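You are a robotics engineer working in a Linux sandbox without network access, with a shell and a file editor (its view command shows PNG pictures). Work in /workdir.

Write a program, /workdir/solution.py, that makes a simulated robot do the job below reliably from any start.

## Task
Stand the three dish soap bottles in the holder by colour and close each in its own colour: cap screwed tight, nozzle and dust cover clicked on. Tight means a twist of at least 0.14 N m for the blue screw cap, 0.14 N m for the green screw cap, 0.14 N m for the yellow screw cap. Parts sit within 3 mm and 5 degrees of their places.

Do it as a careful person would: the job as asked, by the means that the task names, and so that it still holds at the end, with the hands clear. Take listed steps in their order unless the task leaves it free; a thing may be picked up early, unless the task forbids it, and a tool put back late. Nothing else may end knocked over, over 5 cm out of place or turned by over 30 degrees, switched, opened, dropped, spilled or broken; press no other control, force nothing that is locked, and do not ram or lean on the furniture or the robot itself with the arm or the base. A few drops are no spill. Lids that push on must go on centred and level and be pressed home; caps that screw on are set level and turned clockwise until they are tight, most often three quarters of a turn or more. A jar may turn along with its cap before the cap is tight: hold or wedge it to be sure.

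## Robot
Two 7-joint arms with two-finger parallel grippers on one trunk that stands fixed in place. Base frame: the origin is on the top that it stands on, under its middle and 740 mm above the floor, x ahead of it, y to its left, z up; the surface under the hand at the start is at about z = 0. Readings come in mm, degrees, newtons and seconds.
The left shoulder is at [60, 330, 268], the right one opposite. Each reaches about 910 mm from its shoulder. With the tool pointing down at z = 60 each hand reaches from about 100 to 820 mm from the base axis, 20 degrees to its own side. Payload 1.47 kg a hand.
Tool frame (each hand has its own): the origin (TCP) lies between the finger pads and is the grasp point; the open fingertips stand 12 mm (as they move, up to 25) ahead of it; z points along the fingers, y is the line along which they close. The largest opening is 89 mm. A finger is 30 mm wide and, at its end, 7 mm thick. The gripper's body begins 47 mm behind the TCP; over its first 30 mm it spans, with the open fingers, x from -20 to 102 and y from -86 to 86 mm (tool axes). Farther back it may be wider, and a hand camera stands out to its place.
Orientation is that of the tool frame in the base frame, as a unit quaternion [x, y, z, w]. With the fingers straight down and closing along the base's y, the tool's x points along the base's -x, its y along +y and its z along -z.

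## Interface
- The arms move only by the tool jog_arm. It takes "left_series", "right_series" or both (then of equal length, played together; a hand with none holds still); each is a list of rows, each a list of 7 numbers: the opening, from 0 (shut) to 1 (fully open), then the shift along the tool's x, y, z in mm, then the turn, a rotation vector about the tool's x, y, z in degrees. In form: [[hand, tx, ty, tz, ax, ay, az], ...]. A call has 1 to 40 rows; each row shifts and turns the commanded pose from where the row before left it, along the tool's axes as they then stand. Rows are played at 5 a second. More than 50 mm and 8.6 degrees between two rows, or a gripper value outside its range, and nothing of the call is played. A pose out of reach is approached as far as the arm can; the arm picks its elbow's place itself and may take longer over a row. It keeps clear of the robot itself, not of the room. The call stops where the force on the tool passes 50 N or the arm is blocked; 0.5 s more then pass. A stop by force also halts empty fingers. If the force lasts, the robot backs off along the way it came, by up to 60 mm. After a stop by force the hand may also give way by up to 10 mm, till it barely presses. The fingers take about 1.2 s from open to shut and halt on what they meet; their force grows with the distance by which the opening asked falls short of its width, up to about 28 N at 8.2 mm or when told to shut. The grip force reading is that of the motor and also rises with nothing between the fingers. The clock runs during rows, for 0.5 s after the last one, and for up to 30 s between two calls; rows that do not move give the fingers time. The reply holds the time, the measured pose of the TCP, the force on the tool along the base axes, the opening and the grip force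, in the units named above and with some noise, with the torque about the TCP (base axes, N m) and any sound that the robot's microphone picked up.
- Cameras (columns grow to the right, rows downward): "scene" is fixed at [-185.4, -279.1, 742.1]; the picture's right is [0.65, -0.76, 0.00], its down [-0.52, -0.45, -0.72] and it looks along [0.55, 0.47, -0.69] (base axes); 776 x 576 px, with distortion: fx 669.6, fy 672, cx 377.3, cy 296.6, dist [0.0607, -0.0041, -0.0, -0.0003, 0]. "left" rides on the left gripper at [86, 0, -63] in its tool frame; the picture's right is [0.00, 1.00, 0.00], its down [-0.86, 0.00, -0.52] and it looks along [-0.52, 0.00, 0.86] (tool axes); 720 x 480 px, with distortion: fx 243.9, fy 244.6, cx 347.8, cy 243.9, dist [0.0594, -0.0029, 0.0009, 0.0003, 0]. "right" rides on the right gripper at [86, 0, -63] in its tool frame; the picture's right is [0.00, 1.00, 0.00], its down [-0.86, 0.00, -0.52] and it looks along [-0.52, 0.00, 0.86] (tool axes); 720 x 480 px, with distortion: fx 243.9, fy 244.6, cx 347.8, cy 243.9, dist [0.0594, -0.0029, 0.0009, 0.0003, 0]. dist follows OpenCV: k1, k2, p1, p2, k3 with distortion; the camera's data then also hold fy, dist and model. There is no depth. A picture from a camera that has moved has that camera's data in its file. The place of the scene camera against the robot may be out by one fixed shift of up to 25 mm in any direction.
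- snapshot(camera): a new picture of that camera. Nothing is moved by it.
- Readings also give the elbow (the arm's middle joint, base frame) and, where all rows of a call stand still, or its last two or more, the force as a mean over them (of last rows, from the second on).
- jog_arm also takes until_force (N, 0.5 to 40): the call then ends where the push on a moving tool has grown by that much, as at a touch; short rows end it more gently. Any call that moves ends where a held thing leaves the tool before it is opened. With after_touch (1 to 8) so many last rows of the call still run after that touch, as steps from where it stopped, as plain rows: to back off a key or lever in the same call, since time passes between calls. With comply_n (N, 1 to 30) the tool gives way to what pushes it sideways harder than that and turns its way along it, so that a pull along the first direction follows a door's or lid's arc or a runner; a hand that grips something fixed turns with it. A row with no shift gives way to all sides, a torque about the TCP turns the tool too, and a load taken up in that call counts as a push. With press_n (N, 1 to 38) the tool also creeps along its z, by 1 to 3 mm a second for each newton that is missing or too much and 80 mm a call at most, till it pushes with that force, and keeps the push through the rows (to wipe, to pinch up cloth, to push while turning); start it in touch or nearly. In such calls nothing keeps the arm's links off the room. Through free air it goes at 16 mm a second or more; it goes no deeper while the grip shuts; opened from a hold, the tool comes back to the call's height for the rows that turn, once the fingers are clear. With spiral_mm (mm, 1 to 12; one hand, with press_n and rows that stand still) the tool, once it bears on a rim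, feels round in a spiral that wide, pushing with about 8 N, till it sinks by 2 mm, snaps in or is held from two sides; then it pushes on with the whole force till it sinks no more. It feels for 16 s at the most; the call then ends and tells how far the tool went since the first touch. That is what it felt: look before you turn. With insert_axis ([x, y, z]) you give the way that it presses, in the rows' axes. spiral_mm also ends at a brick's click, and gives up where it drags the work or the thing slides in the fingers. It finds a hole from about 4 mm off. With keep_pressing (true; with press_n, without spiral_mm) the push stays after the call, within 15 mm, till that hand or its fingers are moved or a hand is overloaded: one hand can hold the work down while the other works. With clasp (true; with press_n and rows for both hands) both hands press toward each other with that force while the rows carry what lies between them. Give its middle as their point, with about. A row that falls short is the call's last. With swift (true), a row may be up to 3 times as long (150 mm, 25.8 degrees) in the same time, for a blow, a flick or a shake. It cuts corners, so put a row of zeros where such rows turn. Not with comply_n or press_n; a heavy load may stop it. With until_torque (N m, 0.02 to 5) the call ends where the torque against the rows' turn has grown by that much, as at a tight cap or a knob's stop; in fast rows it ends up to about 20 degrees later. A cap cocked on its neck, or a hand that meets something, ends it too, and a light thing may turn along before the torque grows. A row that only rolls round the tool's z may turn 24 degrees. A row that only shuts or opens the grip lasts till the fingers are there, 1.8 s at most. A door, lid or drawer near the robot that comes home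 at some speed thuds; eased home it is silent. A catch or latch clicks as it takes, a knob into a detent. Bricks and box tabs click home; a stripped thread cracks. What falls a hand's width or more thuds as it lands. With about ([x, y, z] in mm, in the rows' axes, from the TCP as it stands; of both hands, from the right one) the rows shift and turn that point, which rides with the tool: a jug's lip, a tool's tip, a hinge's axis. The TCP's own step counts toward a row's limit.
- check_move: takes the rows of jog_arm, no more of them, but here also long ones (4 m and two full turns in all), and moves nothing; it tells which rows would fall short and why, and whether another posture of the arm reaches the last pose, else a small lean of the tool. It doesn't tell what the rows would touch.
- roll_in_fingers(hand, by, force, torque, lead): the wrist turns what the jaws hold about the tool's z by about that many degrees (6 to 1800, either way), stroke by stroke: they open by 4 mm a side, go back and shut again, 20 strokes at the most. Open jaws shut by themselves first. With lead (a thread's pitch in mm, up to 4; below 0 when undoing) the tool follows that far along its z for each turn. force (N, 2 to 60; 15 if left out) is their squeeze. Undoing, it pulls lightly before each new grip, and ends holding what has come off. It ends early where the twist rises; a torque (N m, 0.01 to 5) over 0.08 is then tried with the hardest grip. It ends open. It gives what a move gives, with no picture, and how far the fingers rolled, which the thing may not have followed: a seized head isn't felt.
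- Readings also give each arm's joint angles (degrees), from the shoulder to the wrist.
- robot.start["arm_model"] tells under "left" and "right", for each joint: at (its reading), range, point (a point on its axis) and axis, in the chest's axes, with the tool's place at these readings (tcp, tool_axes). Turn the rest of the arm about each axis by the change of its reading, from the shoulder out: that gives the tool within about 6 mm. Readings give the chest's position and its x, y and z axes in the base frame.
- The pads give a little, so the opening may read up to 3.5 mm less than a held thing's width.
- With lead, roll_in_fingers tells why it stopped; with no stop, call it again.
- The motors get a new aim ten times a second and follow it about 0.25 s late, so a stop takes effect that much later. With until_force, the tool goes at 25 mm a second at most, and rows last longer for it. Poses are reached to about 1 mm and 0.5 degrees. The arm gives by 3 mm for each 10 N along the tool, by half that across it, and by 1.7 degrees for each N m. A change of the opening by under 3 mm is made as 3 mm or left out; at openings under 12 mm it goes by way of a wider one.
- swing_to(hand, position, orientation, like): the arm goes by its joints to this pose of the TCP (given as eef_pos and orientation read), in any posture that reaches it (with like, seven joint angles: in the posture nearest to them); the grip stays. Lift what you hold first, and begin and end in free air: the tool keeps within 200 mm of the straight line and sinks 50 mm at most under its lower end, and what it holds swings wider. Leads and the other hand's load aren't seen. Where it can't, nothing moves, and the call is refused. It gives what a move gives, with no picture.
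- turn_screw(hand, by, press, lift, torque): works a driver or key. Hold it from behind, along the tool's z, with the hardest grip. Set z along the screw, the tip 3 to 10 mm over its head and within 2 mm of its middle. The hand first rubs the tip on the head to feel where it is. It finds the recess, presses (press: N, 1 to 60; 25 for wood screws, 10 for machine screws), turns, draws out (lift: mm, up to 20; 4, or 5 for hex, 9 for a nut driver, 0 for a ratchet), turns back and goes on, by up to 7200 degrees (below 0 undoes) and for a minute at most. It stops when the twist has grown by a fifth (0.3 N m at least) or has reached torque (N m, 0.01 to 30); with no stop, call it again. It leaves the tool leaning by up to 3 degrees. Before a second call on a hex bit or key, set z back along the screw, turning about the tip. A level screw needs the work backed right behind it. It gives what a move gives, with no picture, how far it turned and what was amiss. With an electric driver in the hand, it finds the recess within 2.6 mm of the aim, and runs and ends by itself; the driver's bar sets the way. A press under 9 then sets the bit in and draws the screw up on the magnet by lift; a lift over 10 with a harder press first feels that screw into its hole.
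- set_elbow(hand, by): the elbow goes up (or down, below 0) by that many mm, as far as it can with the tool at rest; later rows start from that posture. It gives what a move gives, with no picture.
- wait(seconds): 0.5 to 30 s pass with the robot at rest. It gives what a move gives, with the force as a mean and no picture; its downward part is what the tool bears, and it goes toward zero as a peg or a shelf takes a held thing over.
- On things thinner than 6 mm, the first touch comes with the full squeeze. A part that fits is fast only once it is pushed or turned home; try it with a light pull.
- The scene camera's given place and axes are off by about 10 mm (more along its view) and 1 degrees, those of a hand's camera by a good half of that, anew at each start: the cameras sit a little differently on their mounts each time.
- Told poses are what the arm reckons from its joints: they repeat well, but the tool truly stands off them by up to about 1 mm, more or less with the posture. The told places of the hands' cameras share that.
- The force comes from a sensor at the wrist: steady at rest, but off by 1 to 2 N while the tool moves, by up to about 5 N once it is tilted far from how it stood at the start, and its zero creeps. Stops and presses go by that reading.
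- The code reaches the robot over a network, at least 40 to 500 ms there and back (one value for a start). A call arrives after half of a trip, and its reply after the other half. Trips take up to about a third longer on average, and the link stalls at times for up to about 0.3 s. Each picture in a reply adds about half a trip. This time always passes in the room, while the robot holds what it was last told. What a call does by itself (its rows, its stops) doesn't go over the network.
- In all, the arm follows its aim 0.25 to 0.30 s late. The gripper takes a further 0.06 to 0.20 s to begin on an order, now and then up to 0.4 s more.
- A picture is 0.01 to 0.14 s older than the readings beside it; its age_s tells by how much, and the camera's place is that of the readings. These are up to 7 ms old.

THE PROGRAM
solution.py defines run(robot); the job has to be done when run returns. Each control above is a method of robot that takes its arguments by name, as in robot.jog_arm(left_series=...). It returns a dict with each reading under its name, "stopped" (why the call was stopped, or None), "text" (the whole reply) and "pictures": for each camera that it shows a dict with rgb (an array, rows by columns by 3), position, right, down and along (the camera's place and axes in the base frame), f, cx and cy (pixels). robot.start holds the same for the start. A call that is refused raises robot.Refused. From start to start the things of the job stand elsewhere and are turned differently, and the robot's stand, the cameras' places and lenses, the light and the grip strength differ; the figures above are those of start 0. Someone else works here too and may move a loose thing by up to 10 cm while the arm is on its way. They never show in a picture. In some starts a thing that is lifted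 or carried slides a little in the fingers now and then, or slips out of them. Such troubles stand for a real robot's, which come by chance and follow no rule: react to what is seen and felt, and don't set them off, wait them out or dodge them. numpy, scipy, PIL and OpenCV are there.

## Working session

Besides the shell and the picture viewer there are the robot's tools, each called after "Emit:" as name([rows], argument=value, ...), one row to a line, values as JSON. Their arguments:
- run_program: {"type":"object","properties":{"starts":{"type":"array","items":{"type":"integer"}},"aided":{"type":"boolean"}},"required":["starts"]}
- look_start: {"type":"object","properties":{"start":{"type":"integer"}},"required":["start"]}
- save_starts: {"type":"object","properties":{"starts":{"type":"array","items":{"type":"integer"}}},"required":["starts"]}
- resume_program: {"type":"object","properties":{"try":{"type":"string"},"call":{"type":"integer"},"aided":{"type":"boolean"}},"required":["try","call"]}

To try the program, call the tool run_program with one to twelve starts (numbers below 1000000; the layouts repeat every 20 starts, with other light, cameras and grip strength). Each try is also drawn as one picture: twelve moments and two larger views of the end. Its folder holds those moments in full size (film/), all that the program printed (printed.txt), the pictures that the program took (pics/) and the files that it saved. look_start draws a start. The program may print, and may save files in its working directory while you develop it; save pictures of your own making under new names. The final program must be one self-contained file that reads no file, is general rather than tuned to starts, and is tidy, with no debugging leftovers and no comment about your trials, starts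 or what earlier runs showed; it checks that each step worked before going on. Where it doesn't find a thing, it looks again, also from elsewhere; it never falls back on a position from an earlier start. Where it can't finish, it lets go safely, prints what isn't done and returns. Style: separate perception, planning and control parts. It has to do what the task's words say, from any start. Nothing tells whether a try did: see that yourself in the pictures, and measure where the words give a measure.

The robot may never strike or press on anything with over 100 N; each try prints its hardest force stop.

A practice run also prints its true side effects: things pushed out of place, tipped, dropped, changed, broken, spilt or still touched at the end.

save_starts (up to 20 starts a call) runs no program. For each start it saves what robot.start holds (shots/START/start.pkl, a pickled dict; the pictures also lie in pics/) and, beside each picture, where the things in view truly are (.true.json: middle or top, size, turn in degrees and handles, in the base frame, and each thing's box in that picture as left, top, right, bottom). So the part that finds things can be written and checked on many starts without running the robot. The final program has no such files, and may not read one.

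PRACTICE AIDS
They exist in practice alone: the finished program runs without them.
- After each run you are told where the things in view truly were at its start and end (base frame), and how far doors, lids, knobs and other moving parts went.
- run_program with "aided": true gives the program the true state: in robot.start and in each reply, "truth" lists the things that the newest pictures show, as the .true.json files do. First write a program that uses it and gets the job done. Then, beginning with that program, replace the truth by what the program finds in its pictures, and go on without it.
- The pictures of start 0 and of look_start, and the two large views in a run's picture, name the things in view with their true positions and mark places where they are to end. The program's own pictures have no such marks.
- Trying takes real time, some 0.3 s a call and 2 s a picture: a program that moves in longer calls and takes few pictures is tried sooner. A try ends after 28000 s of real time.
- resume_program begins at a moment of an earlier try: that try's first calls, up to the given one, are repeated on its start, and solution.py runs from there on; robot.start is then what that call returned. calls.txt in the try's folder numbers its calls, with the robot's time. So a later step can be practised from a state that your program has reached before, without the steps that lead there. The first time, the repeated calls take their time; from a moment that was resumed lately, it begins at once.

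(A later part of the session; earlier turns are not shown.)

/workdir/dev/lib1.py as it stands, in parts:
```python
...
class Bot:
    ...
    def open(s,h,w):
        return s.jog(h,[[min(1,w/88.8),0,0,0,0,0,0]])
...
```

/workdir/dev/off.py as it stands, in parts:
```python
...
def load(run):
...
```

View /workdir/runs/049_start66/film.png

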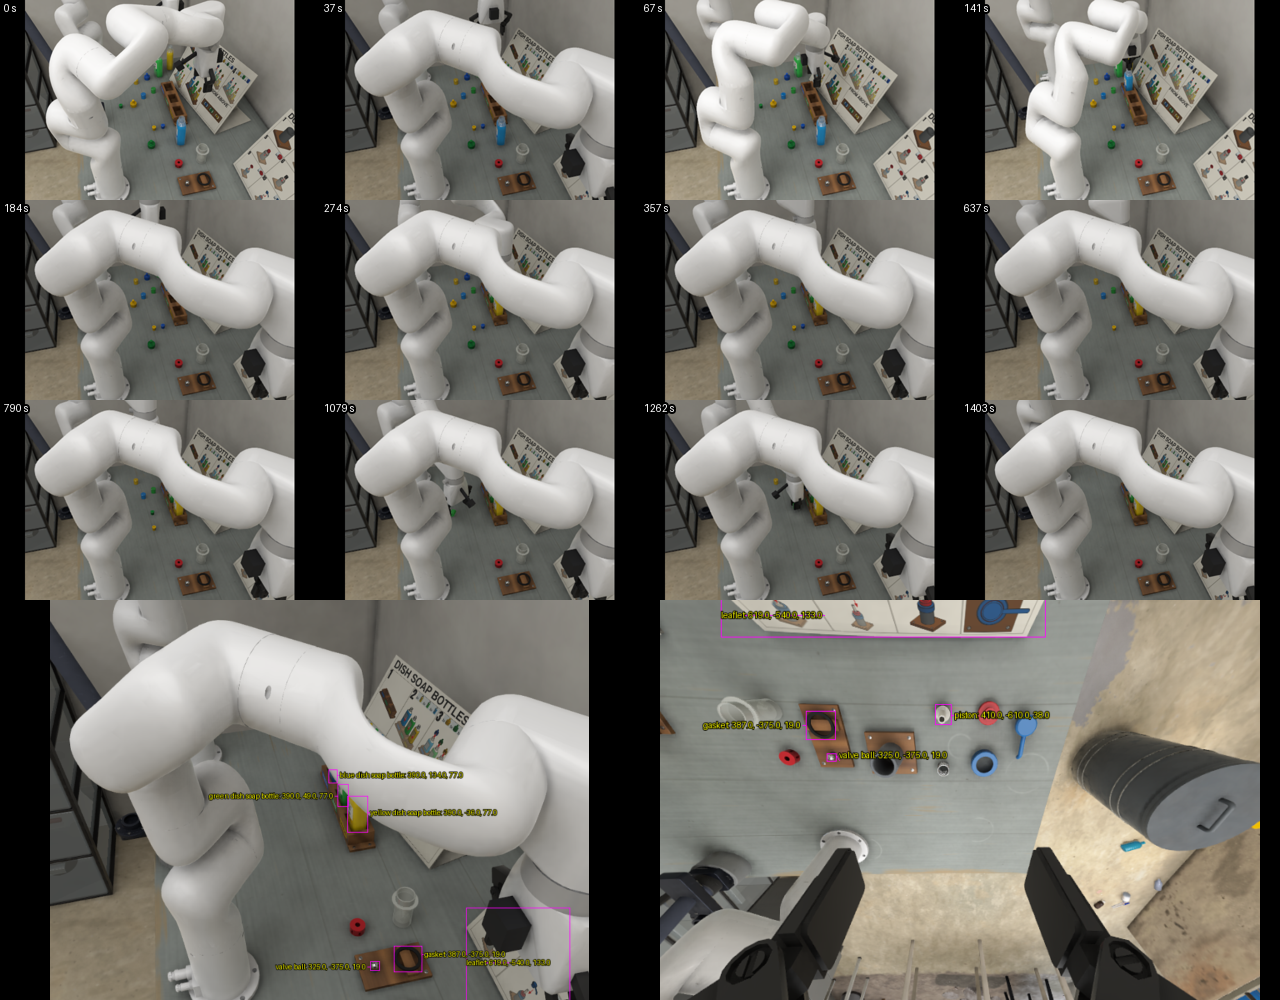

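Emit:
run_program(starts=[62,67,73,78], aided=false)

```text
start 62: the program ran to its end; ended at 1077 s after 399 calls; force stops 0; side effects: none; picture: runs/050_start62/film.png
truly, at the start (base frame, mm): blue dish soap bottle middle [349.0, -120.0, 69.0], turned 119.0 degrees; green dish soap bottle middle [344.0, 210.0, 69.0], turned -45.0 degrees; yellow dish soap bottle middle [292.0, 295.0, 69.0], turned -130.0 degrees; blue screw cap middle [190.0, 354.0, 18.0], turned -93.0 degrees; blue nozzle middle [72.0, -123.0, 9.0], turned -18.0 degrees; blue dust cover middle [181.0, 141.0, 13.0], turned -128.0 degrees; green screw cap middle [173.0, -46.0, 18.0], turned -105.0 degrees; green nozzle middle [100.0, 123.0, 9.0], turned -1.0 degrees; green dust cover middle [121.0, 49.0, 13.0], turned -8.0 degrees; yellow screw cap middle [184.0, 201.0, 18.0], turned -33.0 degrees; yellow nozzle middle [163.0, 30.0, 9.0], turned 3.0 degrees; yellow dust cover middle [34.0, 180.0, 13.0], turned -173.0 degrees; leaflet middle [506.0, 67.0, 133.0], turned -87.0 degrees; pump barrel middle [310.0, -285.0, 42.0], turned -90.0 degrees
truly, at the end (base frame, mm): blue dish soap bottle middle [290.0, 135.0, 77.0], turned 90.0 degrees; green dish soap bottle middle [290.0, 50.0, 77.0], turned 91.0 degrees; yellow dish soap bottle middle [291.0, -36.0, 77.0], turned 90.0 degrees; blue screw cap middle [290.0, 135.0, 148.0], turned 67.0 degrees; blue dust cover middle [290.0, 135.0, 161.0], turned -93.0 degrees; green screw cap middle [290.0, 50.0, 148.0], turned 79.0 degrees; green dust cover middle [290.0, 50.0, 161.0], turned -119.0 degrees; yellow screw cap middle [291.0, -36.0, 148.0], turned -53.0 degrees; yellow nozzle middle [291.0, -36.0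, 161.0], turned 133.0 degrees; yellow dust cover middle [291.0, -36.0, 161.0], turned 147.0 degrees; leaflet middle [519.0, -540.0, 133.0], turned -90.0 degrees; piston middle [310.0, -610.0, 38.0], turned -90.0 degrees; gasket middle [287.0, -375.0, 19.0], turned -90.0 degrees
green screw cap: it isn't where it was
All three bottles are closed.

start 67: the program ran to its end; ended at 1381 s after 548 calls; force stops 0; side effects: none; picture: runs/050_start67/film.png
truly, at the start (base frame, mm): blue dish soap bottle middle [378.0, -255.0, 69.0], turned -122.0 degrees; green dish soap bottle middle [383.0, 232.0, 69.0], turned -168.0 degrees; yellow dish soap bottle middle [330.0, 318.0, 69.0], turned 61.0 degrees; blue screw cap middle [235.0, 273.0, 18.0], turned -96.0 degrees; blue nozzle middle [149.0, -141.0, 9.0], turned -40.0 degrees; blue dust cover middle [173.0, 3.0, 13.0], turned 84.0 degrees; green screw cap middle [256.0, -247.0, 18.0], turned 11.0 degrees; green nozzle middle [274.0, 163.0, 9.0], turned -91.0 degrees; green dust cover middle [204.0, -49.0, 13.0], turned 171.0 degrees; yellow screw cap middle [300.0, 231.0, 18.0], turned -113.0 degrees; yellow nozzle middle [237.0, 0.0, 9.0], turned 27.0 degrees; yellow dust cover middle [160.0, 79.0, 13.0], turned -10.0 degrees; leaflet middle [567.0, 107.0, 133.0], turned -87.0 degrees; pump barrel middle [360.0, -335.0, 42.0], turned -90.0 degrees; ball cage middle [270.0, -335.0, 9.0], turned -90.0 degrees; gasket middle [337.0, -425.0, 19.0], turned -90.0 degrees
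truly, at the end (base frame, mm): blue dish soap bottle middle [340.0, 84.0, 77.0], turned -90.0 degrees; green dish soap bottle middle [340.0, 0.0, 77.0], turned -89.0 degrees; yellow dish soap bottle middle [340.0, -85.0, 77.0], turned 91.0 degrees; blue screw cap middle [340.0, 84.0, 148.0], turned -1.0 degrees; blue dust cover middle [340.0, 84.0, 161.0], turned -136.0 degrees; green dust cover middle [340.0, 0.0, 161.0], turned 132.0 degrees; yellow screw cap middle [340.0, -85.0, 148.0], turned 20.0 degrees; yellow nozzle middle [340.0, -85.0, 161.0], turned 27.0 degrees; yellow dust cover middle [340.0, -85.0, 161.0], turned -50.0 degrees; leaflet middle [569.0, -590.0, 133.0], turned -90.0 degrees; piston middle [360.0, -660.0, 38.0], turned -90.0 degrees; gasket middle [337.0, -425.0, 19.0], turned -90.0 degrees; valve ball middle [275.0, -425.0, 19.0], turned -90.0 degrees; pump barrel middle [360.0, -335.0, 42.0], turned -90.0 degrees
blue bottle: it slipped out of the fingers
green nozzle: it has slid in the fingers
blue dust cover: it slipped out of the fingers
blue dust cover: it isn't where it was
All three bottles are closed.

start 73: the program ran to its end; ended at 1105 s after 416 calls; force stops 0; side effects: none; picture: runs/050_start73/film.png
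truly, at the start (base frame, mm): blue dish soap bottle middle [358.0, -251.0, 69.0], turned -105.0 degrees; green dish soap bottle middle [350.0, 172.0, 69.0], turned 79.0 degrees; yellow dish soap bottle middle [330.0, 339.0, 69.0], turned 17.0 degrees; blue screw cap middle [200.0, 279.0, 18.0], turned 136.0 degrees; blue nozzle middle [337.0, -176.0, 9.0], turned 81.0 degrees; blue dust cover middle [271.0, 41.0, 13.0], turned -97.0 degrees; green screw cap middle [124.0, -152.0, 18.0], turned -15.0 degrees; green nozzle middle [170.0, 33.0, 9.0], turned 100.0 degrees; green dust cover middle [217.0, 2.0, 13.0], turned -10.0 degrees; yellow screw cap middle [262.0, 247.0, 18.0], turned -123.0 degrees; yellow nozzle middle [227.0, -123.0, 9.0], turned 111.0 degrees; yellow dust cover middle [124.0, 232.0, 13.0], turned -120.0 degrees; leaflet middle [500.0, 34.0, 133.0], turned -93.0 degrees; pump barrel middle [360.0, -335.0, 42.0], turned -90.0 degrees; ball cage middle [270.0, -335.0, 9.0], turned -90.0 degrees; gasket middle [337.0, -425.0, 19.0], turned -90.0 degrees
truly, at the end (base frame, mm): blue dish soap bottle middle [340.0, 84.0, 77.0], turned -91.0 degrees; green dish soap bottle middle [339.0, 0.0, 77.0], turned 90.0 degrees; yellow dish soap bottle middle [340.0, -85.0, 77.0], turned -90.0 degrees; blue screw cap middle [339.0, 84.0, 148.0], turned 166.0 degrees; blue nozzle middle [339.0, 84.0, 161.0], turned 81.0 degrees; blue dust cover middle [339.0, 84.0, 161.0], turned -57.0 degrees; green screw cap middle [339.0, 0.0, 148.0], turned -155.0 degrees; green dust cover middle [339.0, 0.0, 161.0], turned -40.0 degrees; yellow screw cap middle [340.0, -85.0, 148.0], turned 7.0 degrees; yellow dust cover middle [340.0, -85.0, 161.0], turned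 -79.0 degrees; leaflet middle [569.0, -590.0, 133.0], turned -90.0 degrees; piston middle [360.0, -660.0, 38.0], turned -90.0 degrees; gasket middle [337.0, -425.0, 19.0], turned -90.0 degrees; valve ball middle [275.0, -425.0, 19.0], turned -90.0 degrees; pump barrel middle [360.0, -335.0, 42.0], turned -90.0 degrees
green screw cap: it isn't where it was
All three bottles are closed.

start 78: the program ran to its end; ended at 1097 s after 491 calls; force stops 0; side effects: none; picture: runs/050_start78/film.png
truly, at the start (base frame, mm): blue dish soap bottle middle [403.0, -222.0, 69.0], turned 128.0 degrees; green dish soap bottle middle [378.0, 221.0, 69.0], turned -98.0 degrees; yellow dish soap bottle middle [315.0, 290.0, 69.0], turned -88.0 degrees; blue screw cap middle [62.0, 211.0, 18.0], turned -164.0 degrees; blue nozzle middle [241.0, -147.0, 9.0], turned 179.0 degrees; blue dust cover middle [153.0, -1.0, 13.0], turned -149.0 degrees; green screw cap middle [271.0, -243.0, 18.0], turned 94.0 degrees; green nozzle middle [214.0, 160.0, 9.0], turned -160.0 degrees; green dust cover middle [254.0, 24.0, 13.0], turned -67.0 degrees; yellow screw cap middle [255.0, 95.0, 18.0], turned -54.0 degrees; yellow nozzle middle [206.0, 26.0, 9.0], turned 109.0 degrees; yellow dust cover middle [250.0, 271.0, 13.0], turned 38.0 degrees; leaflet middle [576.0, 7.0, 133.0], turned -91.0 degrees; pump barrel middle [360.0, -335.0, 42.0], turned -90.0 degrees; ball cage middle [270.0, -335.0, 9.0], turned -90.0 degrees; gasket middle [337.0, -425.0, 19.0], turned -90.0 degrees
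truly, at the end (base frame, mm): blue dish soap bottle middle [340.0, 86.0, 77.0], turned -90.0 degrees; green dish soap bottle middle [340.0, 0.0, 77.0], turned -89.0 degrees; yellow dish soap bottle middle [339.0, -86.0, 77.0], turned -90.0 degrees; blue screw cap middle [340.0, 86.0, 148.0], turned 11.0 degrees; blue nozzle middle [340.0, 86.0, 161.0], turned -175.0 degrees; blue dust cover middle [340.0, 86.0, 161.0], turned -46.0 degrees; green screw cap middle [340.0, 0.0, 148.0], turned -84.0 degrees; green nozzle middle [340.0, 0.0, 161.0], turned -128.0 degrees; green dust cover middle [340.0, 0.0, 161.0], turned -135.0 degrees; yellow screw cap middle [339.0, -86.0, 148.0], turned -143.0 degrees; yellow nozzle middle [339.0, -86.0, 161.0], turned 154.0 degrees; yellow dust cover middle [339.0, -86.0, 161.0], turned -13.0 degrees; leaflet middle [569.0, -590.0, 133.0], turned -90.0 degrees; piston middle [360.0, -660.0, 38.0], turned -90.0 degrees; gasket middle [337.0, -425.0, 19.0], turned -90.0 degrees; valve ball middle [275.0, -425.0, 19.0], turned -90.0 degrees
yellow screw cap: it slipped out of the fingers
yellow screw cap: the fingers met something
green dust cover: it has slid in the fingers
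All three bottles are closed.
```

```bash
cd /workdir && ls runs/049_start66/pics | tail -12; ls runs/049_start66/pics | grep -c true; python3 - <<'EOF'
import json,glob
f=sorted(glob.glob('runs/049_start66/pics/*.json'))[-1]
print(f); print(json.load(open(f)))
EOF
```

```text
573_left.json
573_left.png
578_left.json
578_left.png
595_left.json
595_left.png
610_left.json
610_left.png
613_left.json
613_left.png
618_left.json
618_left.png
0
runs/049_start66/pics/618_left.json
{'position': [389.7, -122.1, 287.1], 'right': [-1.0, -0.0017, -0.0041], 'down': [-0.0035, 0.8557, 0.5173], 'along': [0.0027, 0.5173, -0.8557], 'f': 243.9, 'cx': 347.8, 'cy': 243.9, 'fy': 244.6, 'dist': [0.0594, -0.0029, 0.0009, 0.0003, 0], 'model': 'radial', 'age_s': 0.037}
```

```bash
cd /workdir && cat > dev/covers.py <<'EOF'
"""Montage of the last picture taken over each bottle (cover in hand, nozzle under it)."""
import sys,json,glob,cv2,numpy as np
rows=[]
for r in sys.argv[2:]:
    over=[]
    for f in sorted(glob.glob(r+'/pics/*.json')):
        d=json.load(open(f))
        if 'scene' in f: continue
        if 270<d['position'][2]<300 and abs(d['right'][0])>0.99:
            tcp=np.array(d['position'])+86*np.array([0,np.sign(d['along'][1]),0]); over.append((f,d,tcp))
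    last={}
    for f,d,tcp in over: last[int(round((tcp[1]-over[-1][2][1])/85))]=(f,d,tcp)
    tiles=[]
    for k in sorted(last,reverse=True)[:3]:
        f,d,tcp=last[k]; im=cv2.imread(f[:-4]+'png')
        p=np.array([tcp[0],tcp[1],165])-d['position']; z=p@d['along']
        u,v=int(d['cx']+d['f']*(p@d['right'])/z),int(d['cy']+d['f']*(p@d['down'])/z)
        t=cv2.resize(im[v-50:v+75,u-50:u+50],None,fx=2,fy=2,interpolation=cv2.INTER_CUBIC)
        cv2.putText(t,r.split('start')[1]+' '+f.split('/')[-1][:3],(4,16),0,0.55,(0,0,255),2); tiles.append(t)
    tiles+=[np.zeros_like(tiles[0])]*(3-len(tiles)); rows.append(np.hstack(tiles))
if len(rows)%2: rows.append(np.zeros_like(rows[0]))
cv2.imwrite(sys.argv[1],np.vstack([np.hstack(rows[i:i+2]) for i in range(0,len(rows),2)]))
EOF
python3 dev/covers.py tmp/covers_a.png runs/046_* runs/049_start61 runs/049_start66 && python3 dev/covers.py tmp/covers_b.png runs/049_start71 runs/049_start76 runs/050_*
```

```text
(no output)
```

View /workdir/tmp/covers_a.png

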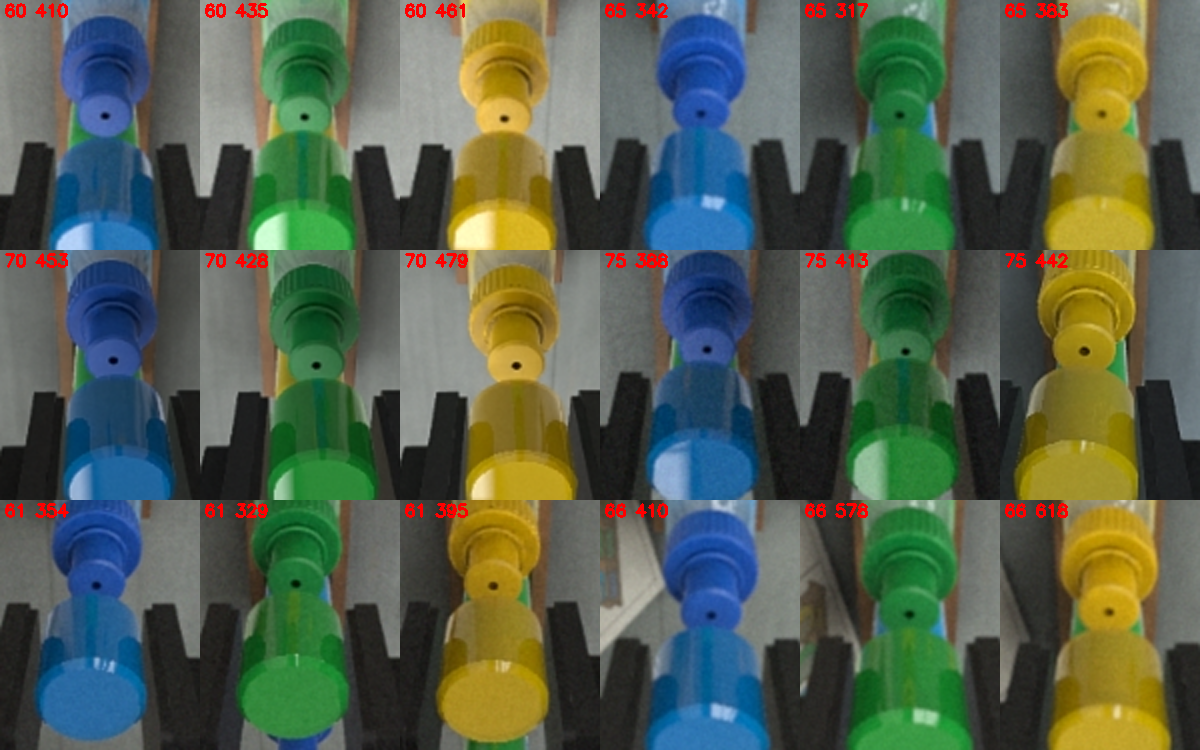

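View /workdir/tmp/covers_b.png

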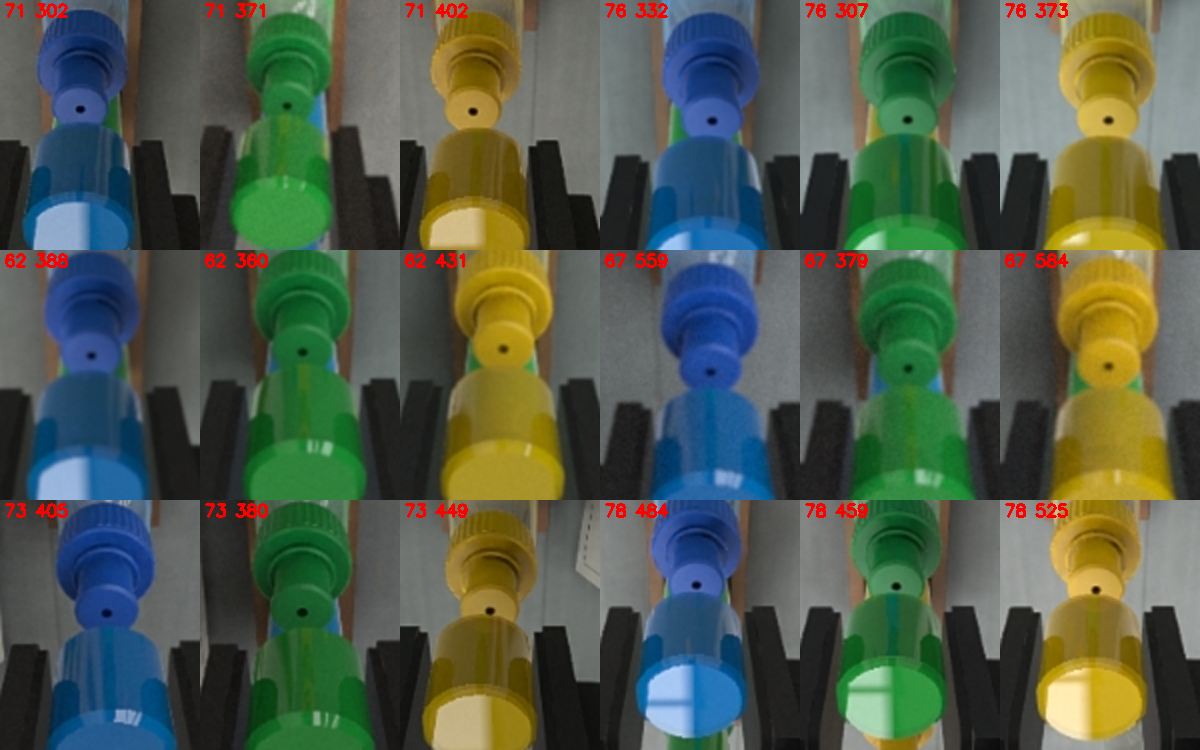

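Emit:
run_program(starts=[63,68,72,77], aided=false)

```text
start 63: the program ran to its end; ended at 1071 s after 351 calls; force stops 0; side effects: none; picture: runs/051_start63/film.png
truly, at the start (base frame, mm): blue dish soap bottle middle [391.0, -188.0, 69.0], turned 40.0 degrees; green dish soap bottle middle [429.0, 157.0, 69.0], turned 101.0 degrees; yellow dish soap bottle middle [389.0, 251.0, 69.0], turned 170.0 degrees; blue screw cap middle [364.0, 326.0, 18.0], turned -153.0 degrees; blue nozzle middle [235.0, -265.0, 9.0], turned -166.0 degrees; blue dust cover middle [156.0, -17.0, 13.0], turned -150.0 degrees; green screw cap middle [263.0, -133.0, 18.0], turned -92.0 degrees; green nozzle middle [262.0, 230.0, 9.0], turned -56.0 degrees; green dust cover middle [257.0, 78.0, 13.0], turned -49.0 degrees; yellow screw cap middle [283.0, 168.0, 18.0], turned -113.0 degrees; yellow nozzle middle [265.0, -10.0, 9.0], turned -90.0 degrees; yellow dust cover middle [328.0, 227.0, 13.0], turned -170.0 degrees; leaflet middle [573.0, 40.0, 133.0], turned -91.0 degrees; pump barrel middle [360.0, -335.0, 42.0], turned -90.0 degrees; ball cage middle [270.0, -335.0, 9.0], turned -90.0 degrees; gasket middle [337.0, -425.0, 19.0], turned -90.0 degrees
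truly, at the end (base frame, mm): blue dish soap bottle middle [340.0, 85.0, 77.0], turned 90.0 degrees; green dish soap bottle middle [340.0, 0.0, 77.0], turned 90.0 degrees; yellow dish soap bottle middle [340.0, -85.0, 77.0], turned -90.0 degrees; blue screw cap middle [340.0, 85.0, 148.0], turned 167.0 degrees; blue dust cover middle [340.0, 85.0, 161.0], turned -78.0 degrees; green screw cap middle [340.0, 0.0, 148.0], turned 152.0 degrees; green dust cover middle [340.0, 0.0, 161.0], turned -139.0 degrees; yellow screw cap middle [340.0, -85.0, 148.0], turned -134.0 degrees; yellow nozzle middle [340.0, -85.0, 161.0], turned -180.0 degrees; yellow dust cover middle [340.0, -85.0, 161.0], turned 139.0 degrees; leaflet middle [569.0, -590.0, 133.0], turned -90.0 degrees; piston middle [360.0, -660.0, 38.0], turned -90.0 degrees; gasket middle [337.0, -425.0, 19.0], turned -90.0 degrees; valve ball middle [275.0, -425.0, 19.0], turned -90.0 degrees; pump barrel middle [360.0, -335.0, 42.0], turned -90.0 degrees
green bottle: it slipped out of the fingers
All three bottles are closed.

start 68: the program ran to its end; ended at 1033 s after 352 calls; force stops 0; side effects: none; picture: runs/051_start68/film.png
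truly, at the start (base frame, mm): blue dish soap bottle middle [323.0, -189.0, 69.0], turned -141.0 degrees; green dish soap bottle middle [350.0, 245.0, 69.0], turned -109.0 degrees; yellow dish soap bottle middle [379.0, 337.0, 69.0], turned 33.0 degrees; blue screw cap middle [273.0, 336.0, 18.0], turned -169.0 degrees; blue nozzle middle [228.0, -40.0, 9.0], turned 69.0 degrees; blue dust cover middle [117.0, 49.0, 13.0], turned -1.0 degrees; green screw cap middle [247.0, -178.0, 18.0], turned -121.0 degrees; green nozzle middle [175.0, 58.0, 9.0], turned -12.0 degrees; green dust cover middle [226.0, 25.0, 13.0], turned -118.0 degrees; yellow screw cap middle [283.0, 209.0, 18.0], turned -92.0 degrees; yellow nozzle middle [179.0, -4.0, 9.0], turned 57.0 degrees; yellow dust cover middle [237.0, 259.0, 13.0], turned -144.0 degrees; leaflet middle [569.0, 60.0, 133.0], turned -90.0 degrees; pump barrel middle [360.0, -335.0, 42.0], turned -90.0 degrees; gasket middle [337.0, -425.0, 19.0], turned -90.0 degrees
truly, at the end (base frame, mm): blue dish soap bottle middle [340.0, 84.0, 77.0], turned -91.0 degrees; green dish soap bottle middle [340.0, 0.0, 77.0], turned -90.0 degrees; yellow dish soap bottle middle [340.0, -85.0, 77.0], turned 88.0 degrees; blue screw cap middle [340.0, 84.0, 148.0], turned -145.0 degrees; blue dust cover middle [340.0, 84.0, 161.0], turned -42.0 degrees; green screw cap middle [340.0, 0.0, 148.0], turned 18.0 degrees; green dust cover middle [340.0, 0.0, 161.0], turned -159.0 degrees; yellow screw cap middle [340.0, -85.0, 148.0], turned 31.0 degrees; yellow nozzle middle [340.0, -85.0, 161.0], turned 87.0 degrees; yellow dust cover middle [340.0, -85.0, 161.0], turned 132.0 degrees; leaflet middle [569.0, -590.0, 133.0], turned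 -90.0 degrees; piston middle [360.0, -660.0, 38.0], turned -90.0 degrees; gasket middle [337.0, -425.0, 19.0], turned -90.0 degrees; valve ball middle [275.0, -425.0, 19.0], turned -90.0 degrees; pump barrel middle [360.0, -335.0, 42.0], turned -90.0 degrees
All three bottles are closed.

start 72: the program ran to its end; ended at 882 s after 351 calls; force stops 0; side effects: none; picture: runs/051_start72/film.png
truly, at the start (base frame, mm): blue dish soap bottle middle [313.0, -228.0, 69.0], turned 118.0 degrees; green dish soap bottle middle [419.0, 147.0, 69.0], turned -64.0 degrees; yellow dish soap bottle middle [486.0, 306.0, 69.0], turned -104.0 degrees; blue screw cap middle [281.0, 330.0, 18.0], turned -106.0 degrees; blue nozzle middle [198.0, -95.0, 9.0], turned -86.0 degrees; blue dust cover middle [218.0, 113.0, 13.0], turned 53.0 degrees; green nozzle middle [258.0, 174.0, 9.0], turned -70.0 degrees; green dust cover middle [264.0, 50.0, 13.0], turned 129.0 degrees; yellow screw cap middle [326.0, 207.0, 18.0], turned -31.0 degrees; yellow nozzle middle [202.0, 43.0, 9.0], turned 50.0 degrees; yellow dust cover middle [267.0, 252.0, 13.0], turned -130.0 degrees; leaflet middle [576.0, -11.0, 133.0], turned -92.0 degrees; pump barrel middle [360.0, -335.0, 42.0], turned -90.0 degrees; ball cage middle [270.0, -335.0, 9.0], turned -90.0 degrees; gasket middle [337.0, -425.0, 19.0], turned -90.0 degrees; valve ball middle [275.0, -425.0, 19.0], turned -90.0 degrees
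truly, at the end (base frame, mm): blue dish soap bottle middle [340.0, 85.0, 77.0], turned 89.0 degrees; green dish soap bottle middle [340.0, 0.0, 77.0], turned 90.0 degrees; yellow dish soap bottle middle [340.0, -85.0, 77.0], turned -89.0 degrees; blue screw cap middle [340.0, 85.0, 148.0], turned 31.0 degrees; blue dust cover middle [340.0, 85.0, 161.0], turned 12.0 degrees; green screw cap middle [340.0, 0.0, 148.0], turned -141.0 degrees; green dust cover middle [340.0, 0.0, 161.0], turned -141.0 degrees; yellow screw cap middle [340.0, -85.0, 148.0], turned 105.0 degrees; yellow nozzle middle [340.0, -85.0, 161.0], turned 0.0 degrees; yellow dust cover middle [340.0, -85.0, 161.0], turned -179.0 degrees; leaflet middle [569.0, -590.0, 133.0], turned -90.0 degrees; piston middle [360.0, -660.0, 38.0], turned -90.0 degrees; gasket middle [337.0, -425.0, 19.0], turned -90.0 degrees; valve ball middle [275.0, -425.0, 19.0], turned -90.0 degrees; pump barrel middle [360.0, -335.0, 42.0], turned -90.0 degrees
green bottle: it slipped out of the fingers
All three bottles are closed.

start 77: the program ran to its end; ended at 1011 s after 397 calls; force stops 0; side effects: none; picture: runs/051_start77/film.png
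truly, at the start (base frame, mm): blue dish soap bottle middle [404.0, -245.0, 69.0], turned 160.0 degrees; green dish soap bottle middle [307.0, 258.0, 69.0], turned 41.0 degrees; yellow dish soap bottle middle [389.0, 262.0, 69.0], turned -6.0 degrees; blue screw cap middle [332.0, 325.0, 18.0], turned -168.0 degrees; blue nozzle middle [243.0, -105.0, 9.0], turned -63.0 degrees; blue dust cover middle [264.0, 100.0, 13.0], turned -101.0 degrees; green screw cap middle [292.0, -276.0, 18.0], turned -16.0 degrees; green nozzle middle [211.0, 37.0, 9.0], turned -153.0 degrees; green dust cover middle [409.0, -72.0, 13.0], turned -106.0 degrees; yellow screw cap middle [254.0, 152.0, 18.0], turned -12.0 degrees; yellow nozzle middle [224.0, -47.0, 9.0], turned 172.0 degrees; yellow dust cover middle [189.0, 209.0, 13.0], turned 178.0 degrees; pump barrel middle [360.0, -335.0, 42.0], turned -90.0 degrees; leaflet middle [556.0, 76.0, 133.0], turned -95.0 degrees; ball cage middle [270.0, -335.0, 9.0], turned -90.0 degrees; gasket middle [337.0, -425.0, 19.0], turned -90.0 degrees
truly, at the end (base frame, mm): blue dish soap bottle middle [340.0, 85.0, 77.0], turned -90.0 degrees; green dish soap bottle middle [340.0, 0.0, 77.0], turned 89.0 degrees; yellow dish soap bottle middle [340.0, -85.0, 77.0], turned -90.0 degrees; blue screw cap middle [340.0, 85.0, 148.0], turned -8.0 degrees; blue dust cover middle [340.0, 85.0, 161.0], turned 169.0 degrees; green screw cap middle [340.0, 0.0, 148.0], turned 123.0 degrees; green dust cover middle [340.0, 0.0, 161.0], turned -43.0 degrees; yellow screw cap middle [340.0, -85.0, 148.0], turned 138.0 degrees; yellow dust cover middle [340.0, -85.0, 161.0], turned -62.0 degrees; leaflet middle [569.0, -590.0, 133.0], turned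 -90.0 degrees; piston middle [360.0, -660.0, 38.0], turned -90.0 degrees; gasket middle [337.0, -425.0, 19.0], turned -90.0 degrees; valve ball middle [275.0, -425.0, 19.0], turned -90.0 degrees; pump barrel middle [360.0, -335.0, 42.0], turned -90.0 degrees
All three bottles are closed.
```

Emit:
run_program(starts=[64,69,74,79], aided=false)

```text
start 64: the program ran to its end; ended at 982 s after 393 calls; force stops 0; side effects: none; picture: runs/052_start64/film.png
truly, at the start (base frame, mm): blue dish soap bottle middle [429.0, -148.0, 69.0], turned -94.0 degrees; green dish soap bottle middle [312.0, 287.0, 69.0], turned -88.0 degrees; yellow dish soap bottle middle [419.0, 355.0, 69.0], turned 16.0 degrees; blue screw cap middle [186.0, 284.0, 18.0], turned 6.0 degrees; blue nozzle middle [287.0, -67.0, 9.0], turned 145.0 degrees; blue dust cover middle [322.0, 67.0, 13.0], turned -161.0 degrees; green screw cap middle [330.0, -167.0, 18.0], turned 24.0 degrees; green nozzle middle [201.0, 44.0, 9.0], turned -110.0 degrees; green dust cover middle [254.0, 3.0, 13.0], turned 31.0 degrees; yellow screw cap middle [333.0, 215.0, 18.0], turned 174.0 degrees; yellow nozzle middle [325.0, 13.0, 9.0], turned 15.0 degrees; yellow dust cover middle [208.0, 170.0, 13.0], turned 160.0 degrees; pump barrel middle [410.0, -285.0, 42.0], turned -90.0 degrees; leaflet middle [595.0, 54.0, 133.0], turned -80.0 degrees; ball cage middle [320.0, -285.0, 9.0], turned -90.0 degrees; gasket middle [387.0, -375.0, 19.0], turned -90.0 degrees
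truly, at the end (base frame, mm): blue dish soap bottle middle [390.0, 135.0, 77.0], turned -90.0 degrees; green dish soap bottle middle [390.0, 50.0, 77.0], turned -90.0 degrees; yellow dish soap bottle middle [390.0, -35.0, 77.0], turned -90.0 degrees; blue screw cap middle [390.0, 135.0, 148.0], turned 102.0 degrees; blue dust cover middle [390.0, 135.0, 161.0], turned -146.0 degrees; green screw cap middle [390.0, 50.0, 148.0], turned -88.0 degrees; green nozzle middle [390.0, 50.0, 161.0], turned -149.0 degrees; green dust cover middle [390.0, 50.0, 161.0], turned -8.0 degrees; yellow screw cap middle [390.0, -35.0, 148.0], turned 154.0 degrees; yellow nozzle middle [390.0, -35.0, 161.0], turned -14.0 degrees; yellow dust cover middle [390.0, -35.0, 161.0], turned -162.0 degrees; piston middle [410.0, -610.0, 38.0], turned -90.0 degrees; leaflet middle [619.0, -540.0, 133.0], turned -90.0 degrees; gasket middle [387.0, -375.0, 19.0], turned -90.0 degrees; valve ball middle [325.0, -375.0, 19.0], turned -90.0 degrees
making room: it isn't where it was
All three bottles are closed.

start 69: the program ran to its end; ended at 997 s after 358 calls; force stops 0; side effects: none; picture: runs/052_start69/film.png
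truly, at the start (base frame, mm): blue dish soap bottle middle [395.0, -202.0, 69.0], turned -133.0 degrees; green dish soap bottle middle [440.0, 266.0, 69.0], turned 178.0 degrees; yellow dish soap bottle middle [367.0, 336.0, 69.0], turned 100.0 degrees; blue screw cap middle [170.0, 293.0, 18.0], turned 40.0 degrees; blue nozzle middle [262.0, -139.0, 9.0], turned 13.0 degrees; blue dust cover middle [222.0, 51.0, 13.0], turned 5.0 degrees; green screw cap middle [347.0, -126.0, 18.0], turned -128.0 degrees; green nozzle middle [294.0, 134.0, 9.0], turned 105.0 degrees; green dust cover middle [288.0, 91.0, 13.0], turned -145.0 degrees; yellow screw cap middle [286.0, 274.0, 18.0], turned -70.0 degrees; yellow nozzle middle [275.0, -4.0, 9.0], turned 144.0 degrees; yellow dust cover middle [216.0, 125.0, 13.0], turned 25.0 degrees; leaflet middle [590.0, 55.0, 133.0], turned -93.0 degrees; pump barrel middle [410.0, -285.0, 42.0], turned -90.0 degrees; ball cage middle [320.0, -285.0, 9.0], turned -90.0 degrees; gasket middle [387.0, -375.0, 19.0], turned -90.0 degrees
truly, at the end (base frame, mm): blue dish soap bottle middle [390.0, 134.0, 77.0], turned -90.0 degrees; green dish soap bottle middle [390.0, 50.0, 77.0], turned 90.0 degrees; yellow dish soap bottle middle [390.0, -34.0, 77.0], turned 91.0 degrees; blue screw cap middle [390.0, 134.0, 148.0], turned -90.0 degrees; blue dust cover middle [390.0, 134.0, 161.0], turned -36.0 degrees; green screw cap middle [390.0, 50.0, 148.0], turned 31.0 degrees; green dust cover middle [390.0, 50.0, 161.0], turned -166.0 degrees; yellow screw cap middle [390.0, -34.0, 148.0], turned 65.0 degrees; yellow nozzle middle [390.0, -34.0, 161.0], turned 114.0 degrees; yellow dust cover middle [390.0, -34.0, 161.0],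 turned -15.0 degrees; piston middle [410.0, -610.0, 38.0], turned -90.0 degrees; leaflet middle [619.0, -540.0, 133.0], turned -90.0 degrees; gasket middle [387.0, -375.0, 19.0], turned -90.0 degrees; valve ball middle [325.0, -375.0, 19.0], turned -90.0 degrees
green screw cap: it isn't where it was
All three bottles are closed.

start 74: the program ran to its end; ended at 1084 s after 402 calls; force stops 0; side effects: none; picture: runs/052_start74/film.png
truly, at the start (base frame, mm): blue dish soap bottle middle [445.0, -225.0, 69.0], turned 83.0 degrees; green dish soap bottle middle [386.0, 187.0, 69.0], turned -73.0 degrees; yellow dish soap bottle middle [375.0, 294.0, 69.0], turned -118.0 degrees; blue screw cap middle [220.0, 284.0, 18.0], turned -47.0 degrees; blue nozzle middle [139.0, -67.0, 9.0], turned -153.0 degrees; blue dust cover middle [259.0, -16.0, 13.0], turned 36.0 degrees; green screw cap middle [359.0, -222.0, 18.0], turned -162.0 degrees; green dust cover middle [195.0, 10.0, 13.0], turned -62.0 degrees; yellow screw cap middle [269.0, 149.0, 18.0], turned -167.0 degrees; yellow nozzle middle [139.0, -20.0, 9.0], turned 38.0 degrees; yellow dust cover middle [320.0, 202.0, 13.0], turned -27.0 degrees; leaflet middle [556.0, 53.0, 133.0], turned -93.0 degrees; pump barrel middle [360.0, -335.0, 42.0], turned -90.0 degrees; ball cage middle [270.0, -335.0, 9.0], turned -90.0 degrees; gasket middle [337.0, -425.0, 19.0], turned -90.0 degrees; valve ball middle [275.0, -425.0, 19.0], turned -90.0 degrees
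truly, at the end (base frame, mm): blue dish soap bottle middle [340.0, 84.0, 77.0], turned -90.0 degrees; green dish soap bottle middle [340.0, 0.0, 77.0], turned -89.0 degrees; yellow dish soap bottle middle [340.0, -86.0, 77.0], turned -90.0 degrees; blue screw cap middle [340.0, 84.0, 148.0], turned 38.0 degrees; blue dust cover middle [340.0, 84.0, 161.0], turned 126.0 degrees; green screw cap middle [340.0, 0.0, 148.0], turned 99.0 degrees; green dust cover middle [340.0, 0.0, 161.0], turned -103.0 degrees; yellow screw cap middle [340.0, -86.0, 148.0], turned 128.0 degrees; yellow nozzle middle [340.0, -86.0, 161.0], turned -40.0 degrees; yellow dust cover middle [340.0, -86.0, 161.0], turned -77.0 degrees; leaflet middle [569.0, -590.0, 133.0], turned -90.0 degrees; piston middle [360.0, -660.0, 38.0], turned -90.0 degrees; gasket middle [337.0, -425.0, 19.0], turned -90.0 degrees; valve ball middle [275.0, -425.0, 19.0], turned -90.0 degrees; pump barrel middle [360.0, -335.0, 42.0], turned -90.0 degrees
green bottle: it slipped out of the fingers
blue nozzle: it isn't where it was
All three bottles are closed.

start 79: the program ran to its end; ended at 1104 s after 398 calls; force stops 0; side effects: none; picture: runs/052_start79/film.png
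truly, at the start (base frame, mm): blue dish soap bottle middle [503.0, -157.0, 69.0], turned 69.0 degrees; green dish soap bottle middle [336.0, 201.0, 69.0], turned -85.0 degrees; yellow dish soap bottle middle [359.0, 316.0, 69.0], turned 7.0 degrees; blue screw cap middle [264.0, 312.0, 18.0], turned 149.0 degrees; blue nozzle middle [233.0, -200.0, 9.0], turned 16.0 degrees; blue dust cover middle [265.0, -16.0, 13.0], turned -72.0 degrees; green screw cap middle [286.0, -205.0, 18.0], turned 146.0 degrees; green nozzle middle [209.0, 74.0, 9.0], turned -128.0 degrees; green dust cover middle [165.0, 9.0, 13.0], turned -74.0 degrees; yellow screw cap middle [218.0, 183.0, 18.0], turned 121.0 degrees; yellow nozzle middle [159.0, -38.0, 9.0], turned -7.0 degrees; yellow dust cover middle [169.0, 301.0, 13.0], turned 175.0 degrees; leaflet middle [538.0, 116.0, 133.0], turned -95.0 degrees; pump barrel middle [360.0, -335.0, 42.0], turned -90.0 degrees; ball cage middle [270.0, -335.0, 9.0], turned -90.0 degrees
truly, at the end (base frame, mm): blue dish soap bottle middle [340.0, 85.0, 77.0], turned -90.0 degrees; green dish soap bottle middle [340.0, 0.0, 77.0], turned 90.0 degrees; yellow dish soap bottle middle [340.0, -86.0, 77.0], turned -90.0 degrees; blue screw cap middle [340.0, 85.0, 148.0], turned -83.0 degrees; blue dust cover middle [340.0, 85.0, 161.0], turned -171.0 degrees; green screw cap middle [340.0, 0.0, 148.0], turned 25.0 degrees; green dust cover middle [340.0, 0.0, 161.0], turned 12.0 degrees; yellow screw cap middle [340.0, -86.0, 148.0], turned -19.0 degrees; yellow nozzle middle [340.0, -86.0, 161.0], turned 13.0 degrees; yellow dust cover middle [340.0, -86.0, 161.0], turned 79.0 degrees; leaflet middle [569.0, -590.0, 133.0], turned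 -90.0 degrees; piston middle [360.0, -660.0, 38.0], turned -90.0 degrees; gasket middle [337.0, -425.0, 19.0], turned -90.0 degrees; valve ball middle [275.0, -425.0, 19.0], turned -90.0 degrees; pump barrel middle [360.0, -335.0, 42.0], turned -90.0 degrees
blue screw cap: it isn't where it was
green nozzle: it has slid in the fingers
All three bottles are closed.
```

```bash
cd /workdir && python3 dev/covers.py tmp/covers_c.png runs/051_* runs/052_* ; R="runs/046_* runs/049_* runs/050_* runs/051_* runs/052_*"; for k in "slipped out" "has slid" "isn't where" "met something" "get through" "All three"; do echo "$k: $(cat $(for r in $R; do echo $r/printed.txt; done) | grep -c "$k") times in $(grep -l "$k" $(for r in $R; do echo $r/printed.txt; done) | wc -l) tries"; done; cmp solution.py runs/052_start79/solution.py && echo same; sed -n 1,400p runs/050_start78/calls.txt | awk '{printf "%s:%s:%s ",$1,$2,substr($4,1,2)}' | cut -c1-5000
```

```text
slipped out: 13 times in 9 tries
has slid: 9 times in 7 tries
isn't where: 10 times in 9 tries
met something: 1 times in 1 tries
get through: 1 times in 1 tries
All three: 20 times in 20 tries
same
1:2.9:sw 2:6.8:sw 3:7.8:jo 4:7.8:sn 5:9.4:sw 6:9.4:sn 7:14.0:sw 8:14.1:sn 9:16.6:jo 10:16.6:sn 11:19.7:jo 12:19.8:sn 13:21.4:jo 14:21.5:sn 15:24.9:jo 16:25.0:sn 17:28.1:jo 18:28.3:sn 19:29.2:ch 20:30.8:jo 21:35.0:sw 22:39.0:sw 23:41.1:sw 24:42.1:jo 25:42.2:sn 26:43.8:sw 27:43.8:sn 28:48.3:sw 29:48.4:sn 30:50.9:jo 31:51.0:sn 32:54.1:jo 33:54.1:sn 34:55.8:jo 35:55.8:sn 36:59.3:jo 37:59.3:sn 38:62.4:jo 39:62.5:sn 40:92.6:ch 41:94.2:jo 42:98.3:sw 43:102.4:sw 44:104.5:sw 45:104.6:ch 46:106.2:jo 47:106.3:sn 48:107.4:jo 49:111.0:jo 50:111.0:sn 51:113.0:jo 52:113.9:ch 53:120.9:jo 54:121.9:jo 55:125.0:jo 56:126.4:jo 57:127.6:jo 58:129.4:jo 59:130.4:jo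 60:133.2:jo 61:134.4:ch 62:136.0:jo 63:138.1:sw 64:139.8:sw 65:144.7:sw 66:147.6:sw 67:147.6:ch 68:149.2:jo 69:149.3:sn 70:150.4:jo 71:154.0:jo 72:154.1:sn 73:155.9:jo 74:156.8:ch 75:165.4:jo 76:166.6:jo 77:167.6:jo 78:170.8:jo 79:172.2:jo 80:173.4:jo 81:175.2:jo 82:176.2:jo 83:179.1:jo 84:179.8:ch 85:181.5:jo 86:183.2:sw 87:185.1:sw 88:189.2:sw 89:191.2:sw 90:191.2:ch 91:192.8:jo 92:192.9:sn 93:194.0:jo 94:197.6:jo 95:197.7:sn 96:200.1:jo 97:200.7:ch 98:209.3:jo 99:211.7:jo 100:212.7:jo 101:216.1:jo 102:217.5:jo 103:218.7:jo 104:220.6:jo 105:221.6:jo 106:224.2:jo 107:230.0:ch 108:231.6:jo 109:234.0:sw 110:235.8:sw 111:240.7:sw 112:242.7:sw 113:242.8:ch 114:244.8:jo 115:244.8:sn 116:245.9:jo 117:248.5:jo 118:248.6:sn 119:250.3:jo 120:250.8:ch 121:259.4:jo 122:261.2:jo 123:262.4:jo 124:265.2:jo 125:305.5:ro 126:306.5:jo 127:308.3:jo 128:309.3:jo 129:312.0:jo 130:319.4:ch 131:321.0:jo 132:323.2:sw 133:325.2:sw 134:329.2:sw 135:331.7:sw 136:331.8:ch 137:334.2:jo 138:334.3:sn 139:335.4:jo 140:337.9:jo 141:339.6:jo 142:342.6:ch 143:350.2:jo 144:353.2:jo 145:355.1:jo 146:356.5:jo 147:363.4:ch 148:365.8:jo 149:366.9:sw 150:367.0:ch 151:369.0:jo 152:369.0:sn 153:370.1:jo 154:372.7:jo 155:372.8:sn 156:375.0:jo 157:375.5:ch 158:382.7:jo 159:383.9:jo 160:386.6:jo 161:438.1:ro 162:439.1:jo 163:440.9:jo 164:441.9:jo 165:444.6:jo 166:452.6:ch 167:454.2:jo 168:457.8:sw 169:457.8:ch 170:459.8:jo 171:459.9:sn 172:461.0:jo 173:463.6:jo 174:463.6:sn 175:465.4:jo 176:466.0:ch 177:468.6:jo 178:468.7:ch 179:470.5:jo 180:474.1:sw 181:476.3:jo 182:476.4:sn 183:478.0:sw 184:478.3:sn 185:482.8:sw 186:482.8:sn 187:485.6:sw 188:485.7:ch 189:487.7:jo 190:487.8:sn 191:488.1:ch 192:490.4:jo 193:492.7:sw 194:492.8:ch 195:494.4:jo 196:494.4:sn 197:495.6:ch 198:497.2:jo 199:500.4:sw 200:500.4:ch 201:502.0:jo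 202:502.1:sn 203:502.4:ch 204:504.0:jo 205:508.4:sw 206:508.5:ch 207:510.5:jo 208:510.5:sn 209:513.8:ch 210:516.0:jo 211:517.4:sw 212:517.5:ch 213:519.5:jo 214:519.6:sn 215:520.7:jo 216:522.6:jo 217:523.5:ch 218:525.7:jo 219:527.1:sw 220:527.2:ch 221:529.2:jo 222:529.3:sn 223:529.6:ch 224:531.9:jo 225:534.2:sw 226:534.3:ch 227:535.9:jo 228:535.9:sn 229:537.0:ch 230:538.6:jo 231:541.8:sw 232:541.9:ch 233:543.5:jo 234:543.5:sn 235:543.8:ch 236:545.4:jo 237:549.9:sw 238:549.9:ch 239:551.9:jo 240:552.0:sn 241:555.4:ch 242:557.6:jo 243:558.6:sw 244:558.7:ch 245:560.7:jo 246:560.8:sn 247:561.9:jo 248:564.5:jo 249:566.1:jo 250:571.3:ch 251:571.4:ch 252:571.4:ch 253:576.6:jo 254:581.3:jo 255:583.5:jo 256:584.9:jo 257:585.7:ch 258:588.0:jo 259:592.2:sw 260:592.2:ch 261:594.2:jo 262:594.3:sn 263:594.7:ch 264:596.9:jo 265:599.1:sw 266:599.2:ch 267:601.2:jo 268:601.3:sn 269:610.1:ch 270:612.3:jo 271:614.9:sw 272:615.0:ch 273:617.0:jo 274:617.0:sn 275:618.1:jo 276:620.7:jo 277:620.8:sn 278:622.5:jo 279:623.0:ch 280:630.0:jo 281:631.2:jo 282:634.2:jo 283:685.1:ro 284:686.1:jo 285:687.9:jo 286:689.0:jo 287:691.8:jo 288:699.0:ch 289:700.6:jo 290:702.3:sw 291:704.9:sw 292:709.8:sw 293:711.9:sw 294:713.6:sw 295:713.7:ch 296:715.9:jo 297:716.0:sn 298:717.1:jo 299:719.1:jo 300:719.2:sn 301:721.1:jo 302:721.6:ch 303:729.4:jo 304:729.5:sn 305:730.8:jo 306:732.5:jo 307:733.5:jo 308:734.5:jo 309:736.4:jo 310:737.4:jo 311:738.4:jo 312:740.6:jo 313:743.7:jo 314:745.1:jo 315:746.1:jo 316:747.7:jo 317:748.7:jo 318:753.4:jo 319:760.9:ch 320:762.5:jo 321:764.1:sw 322:764.2:ch 323:766.4:jo 324:766.4:sn 325:767.5:jo 326:769.5:jo 327:769.6:sn 328:771.3:jo 329:771.9:ch 330:780.6:jo 331:782.4:jo 332:782.4:sn 333:783.7:jo 334:785.6:jo 335:786.6:jo 336:787.6:jo 337:789.7:jo 338:790.7:jo 339:791.7:jo 340:794.0:jo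 341:797.2:jo 342:798.6:jo 343:799.6:jo 344:801.2:jo 345:802.2:jo 346:806.7:jo 347:814.6:ch 348:816.2:jo 349:818.6:sw 350:818.7:ch 351:820.9:jo 352:821.0:sn 353:822.0:jo 354:824.0:jo 355:824.1:sn 356:825.8:jo 357:826.4:ch 358:834.4:jo 359:834.4:sn 360:835.7:jo 361:837.6:jo 362:838.6:jo 363:839.6:jo 364:841.8:jo 365:844.9:jo 366:846.3:jo 367:847.3:jo 368:848.9:jo 369:849.9:jo 370:854.2:jo 371:862.1:ch 372:863.7:jo 373:866.0:sw 374:866.1:ch 375:868.1:jo 376:868.2:sn 377:869.3:jo 378:871.5:jo 379:871.6:sn 380:873.2:jo 381:873.8:ch 382:880.4:jo 383:880.5:sn 384:881.8:jo 385:882.9:jo 386:885.1:ch 387:888.3:jo 388:896.1:jo 389:897.5:jo 390:898.3:ch 391:900.7:jo 392:902.0:sw 393:902.0:ch 394:904.0:jo 395:904.1:sn 396:904.4:ch 397:906.
```

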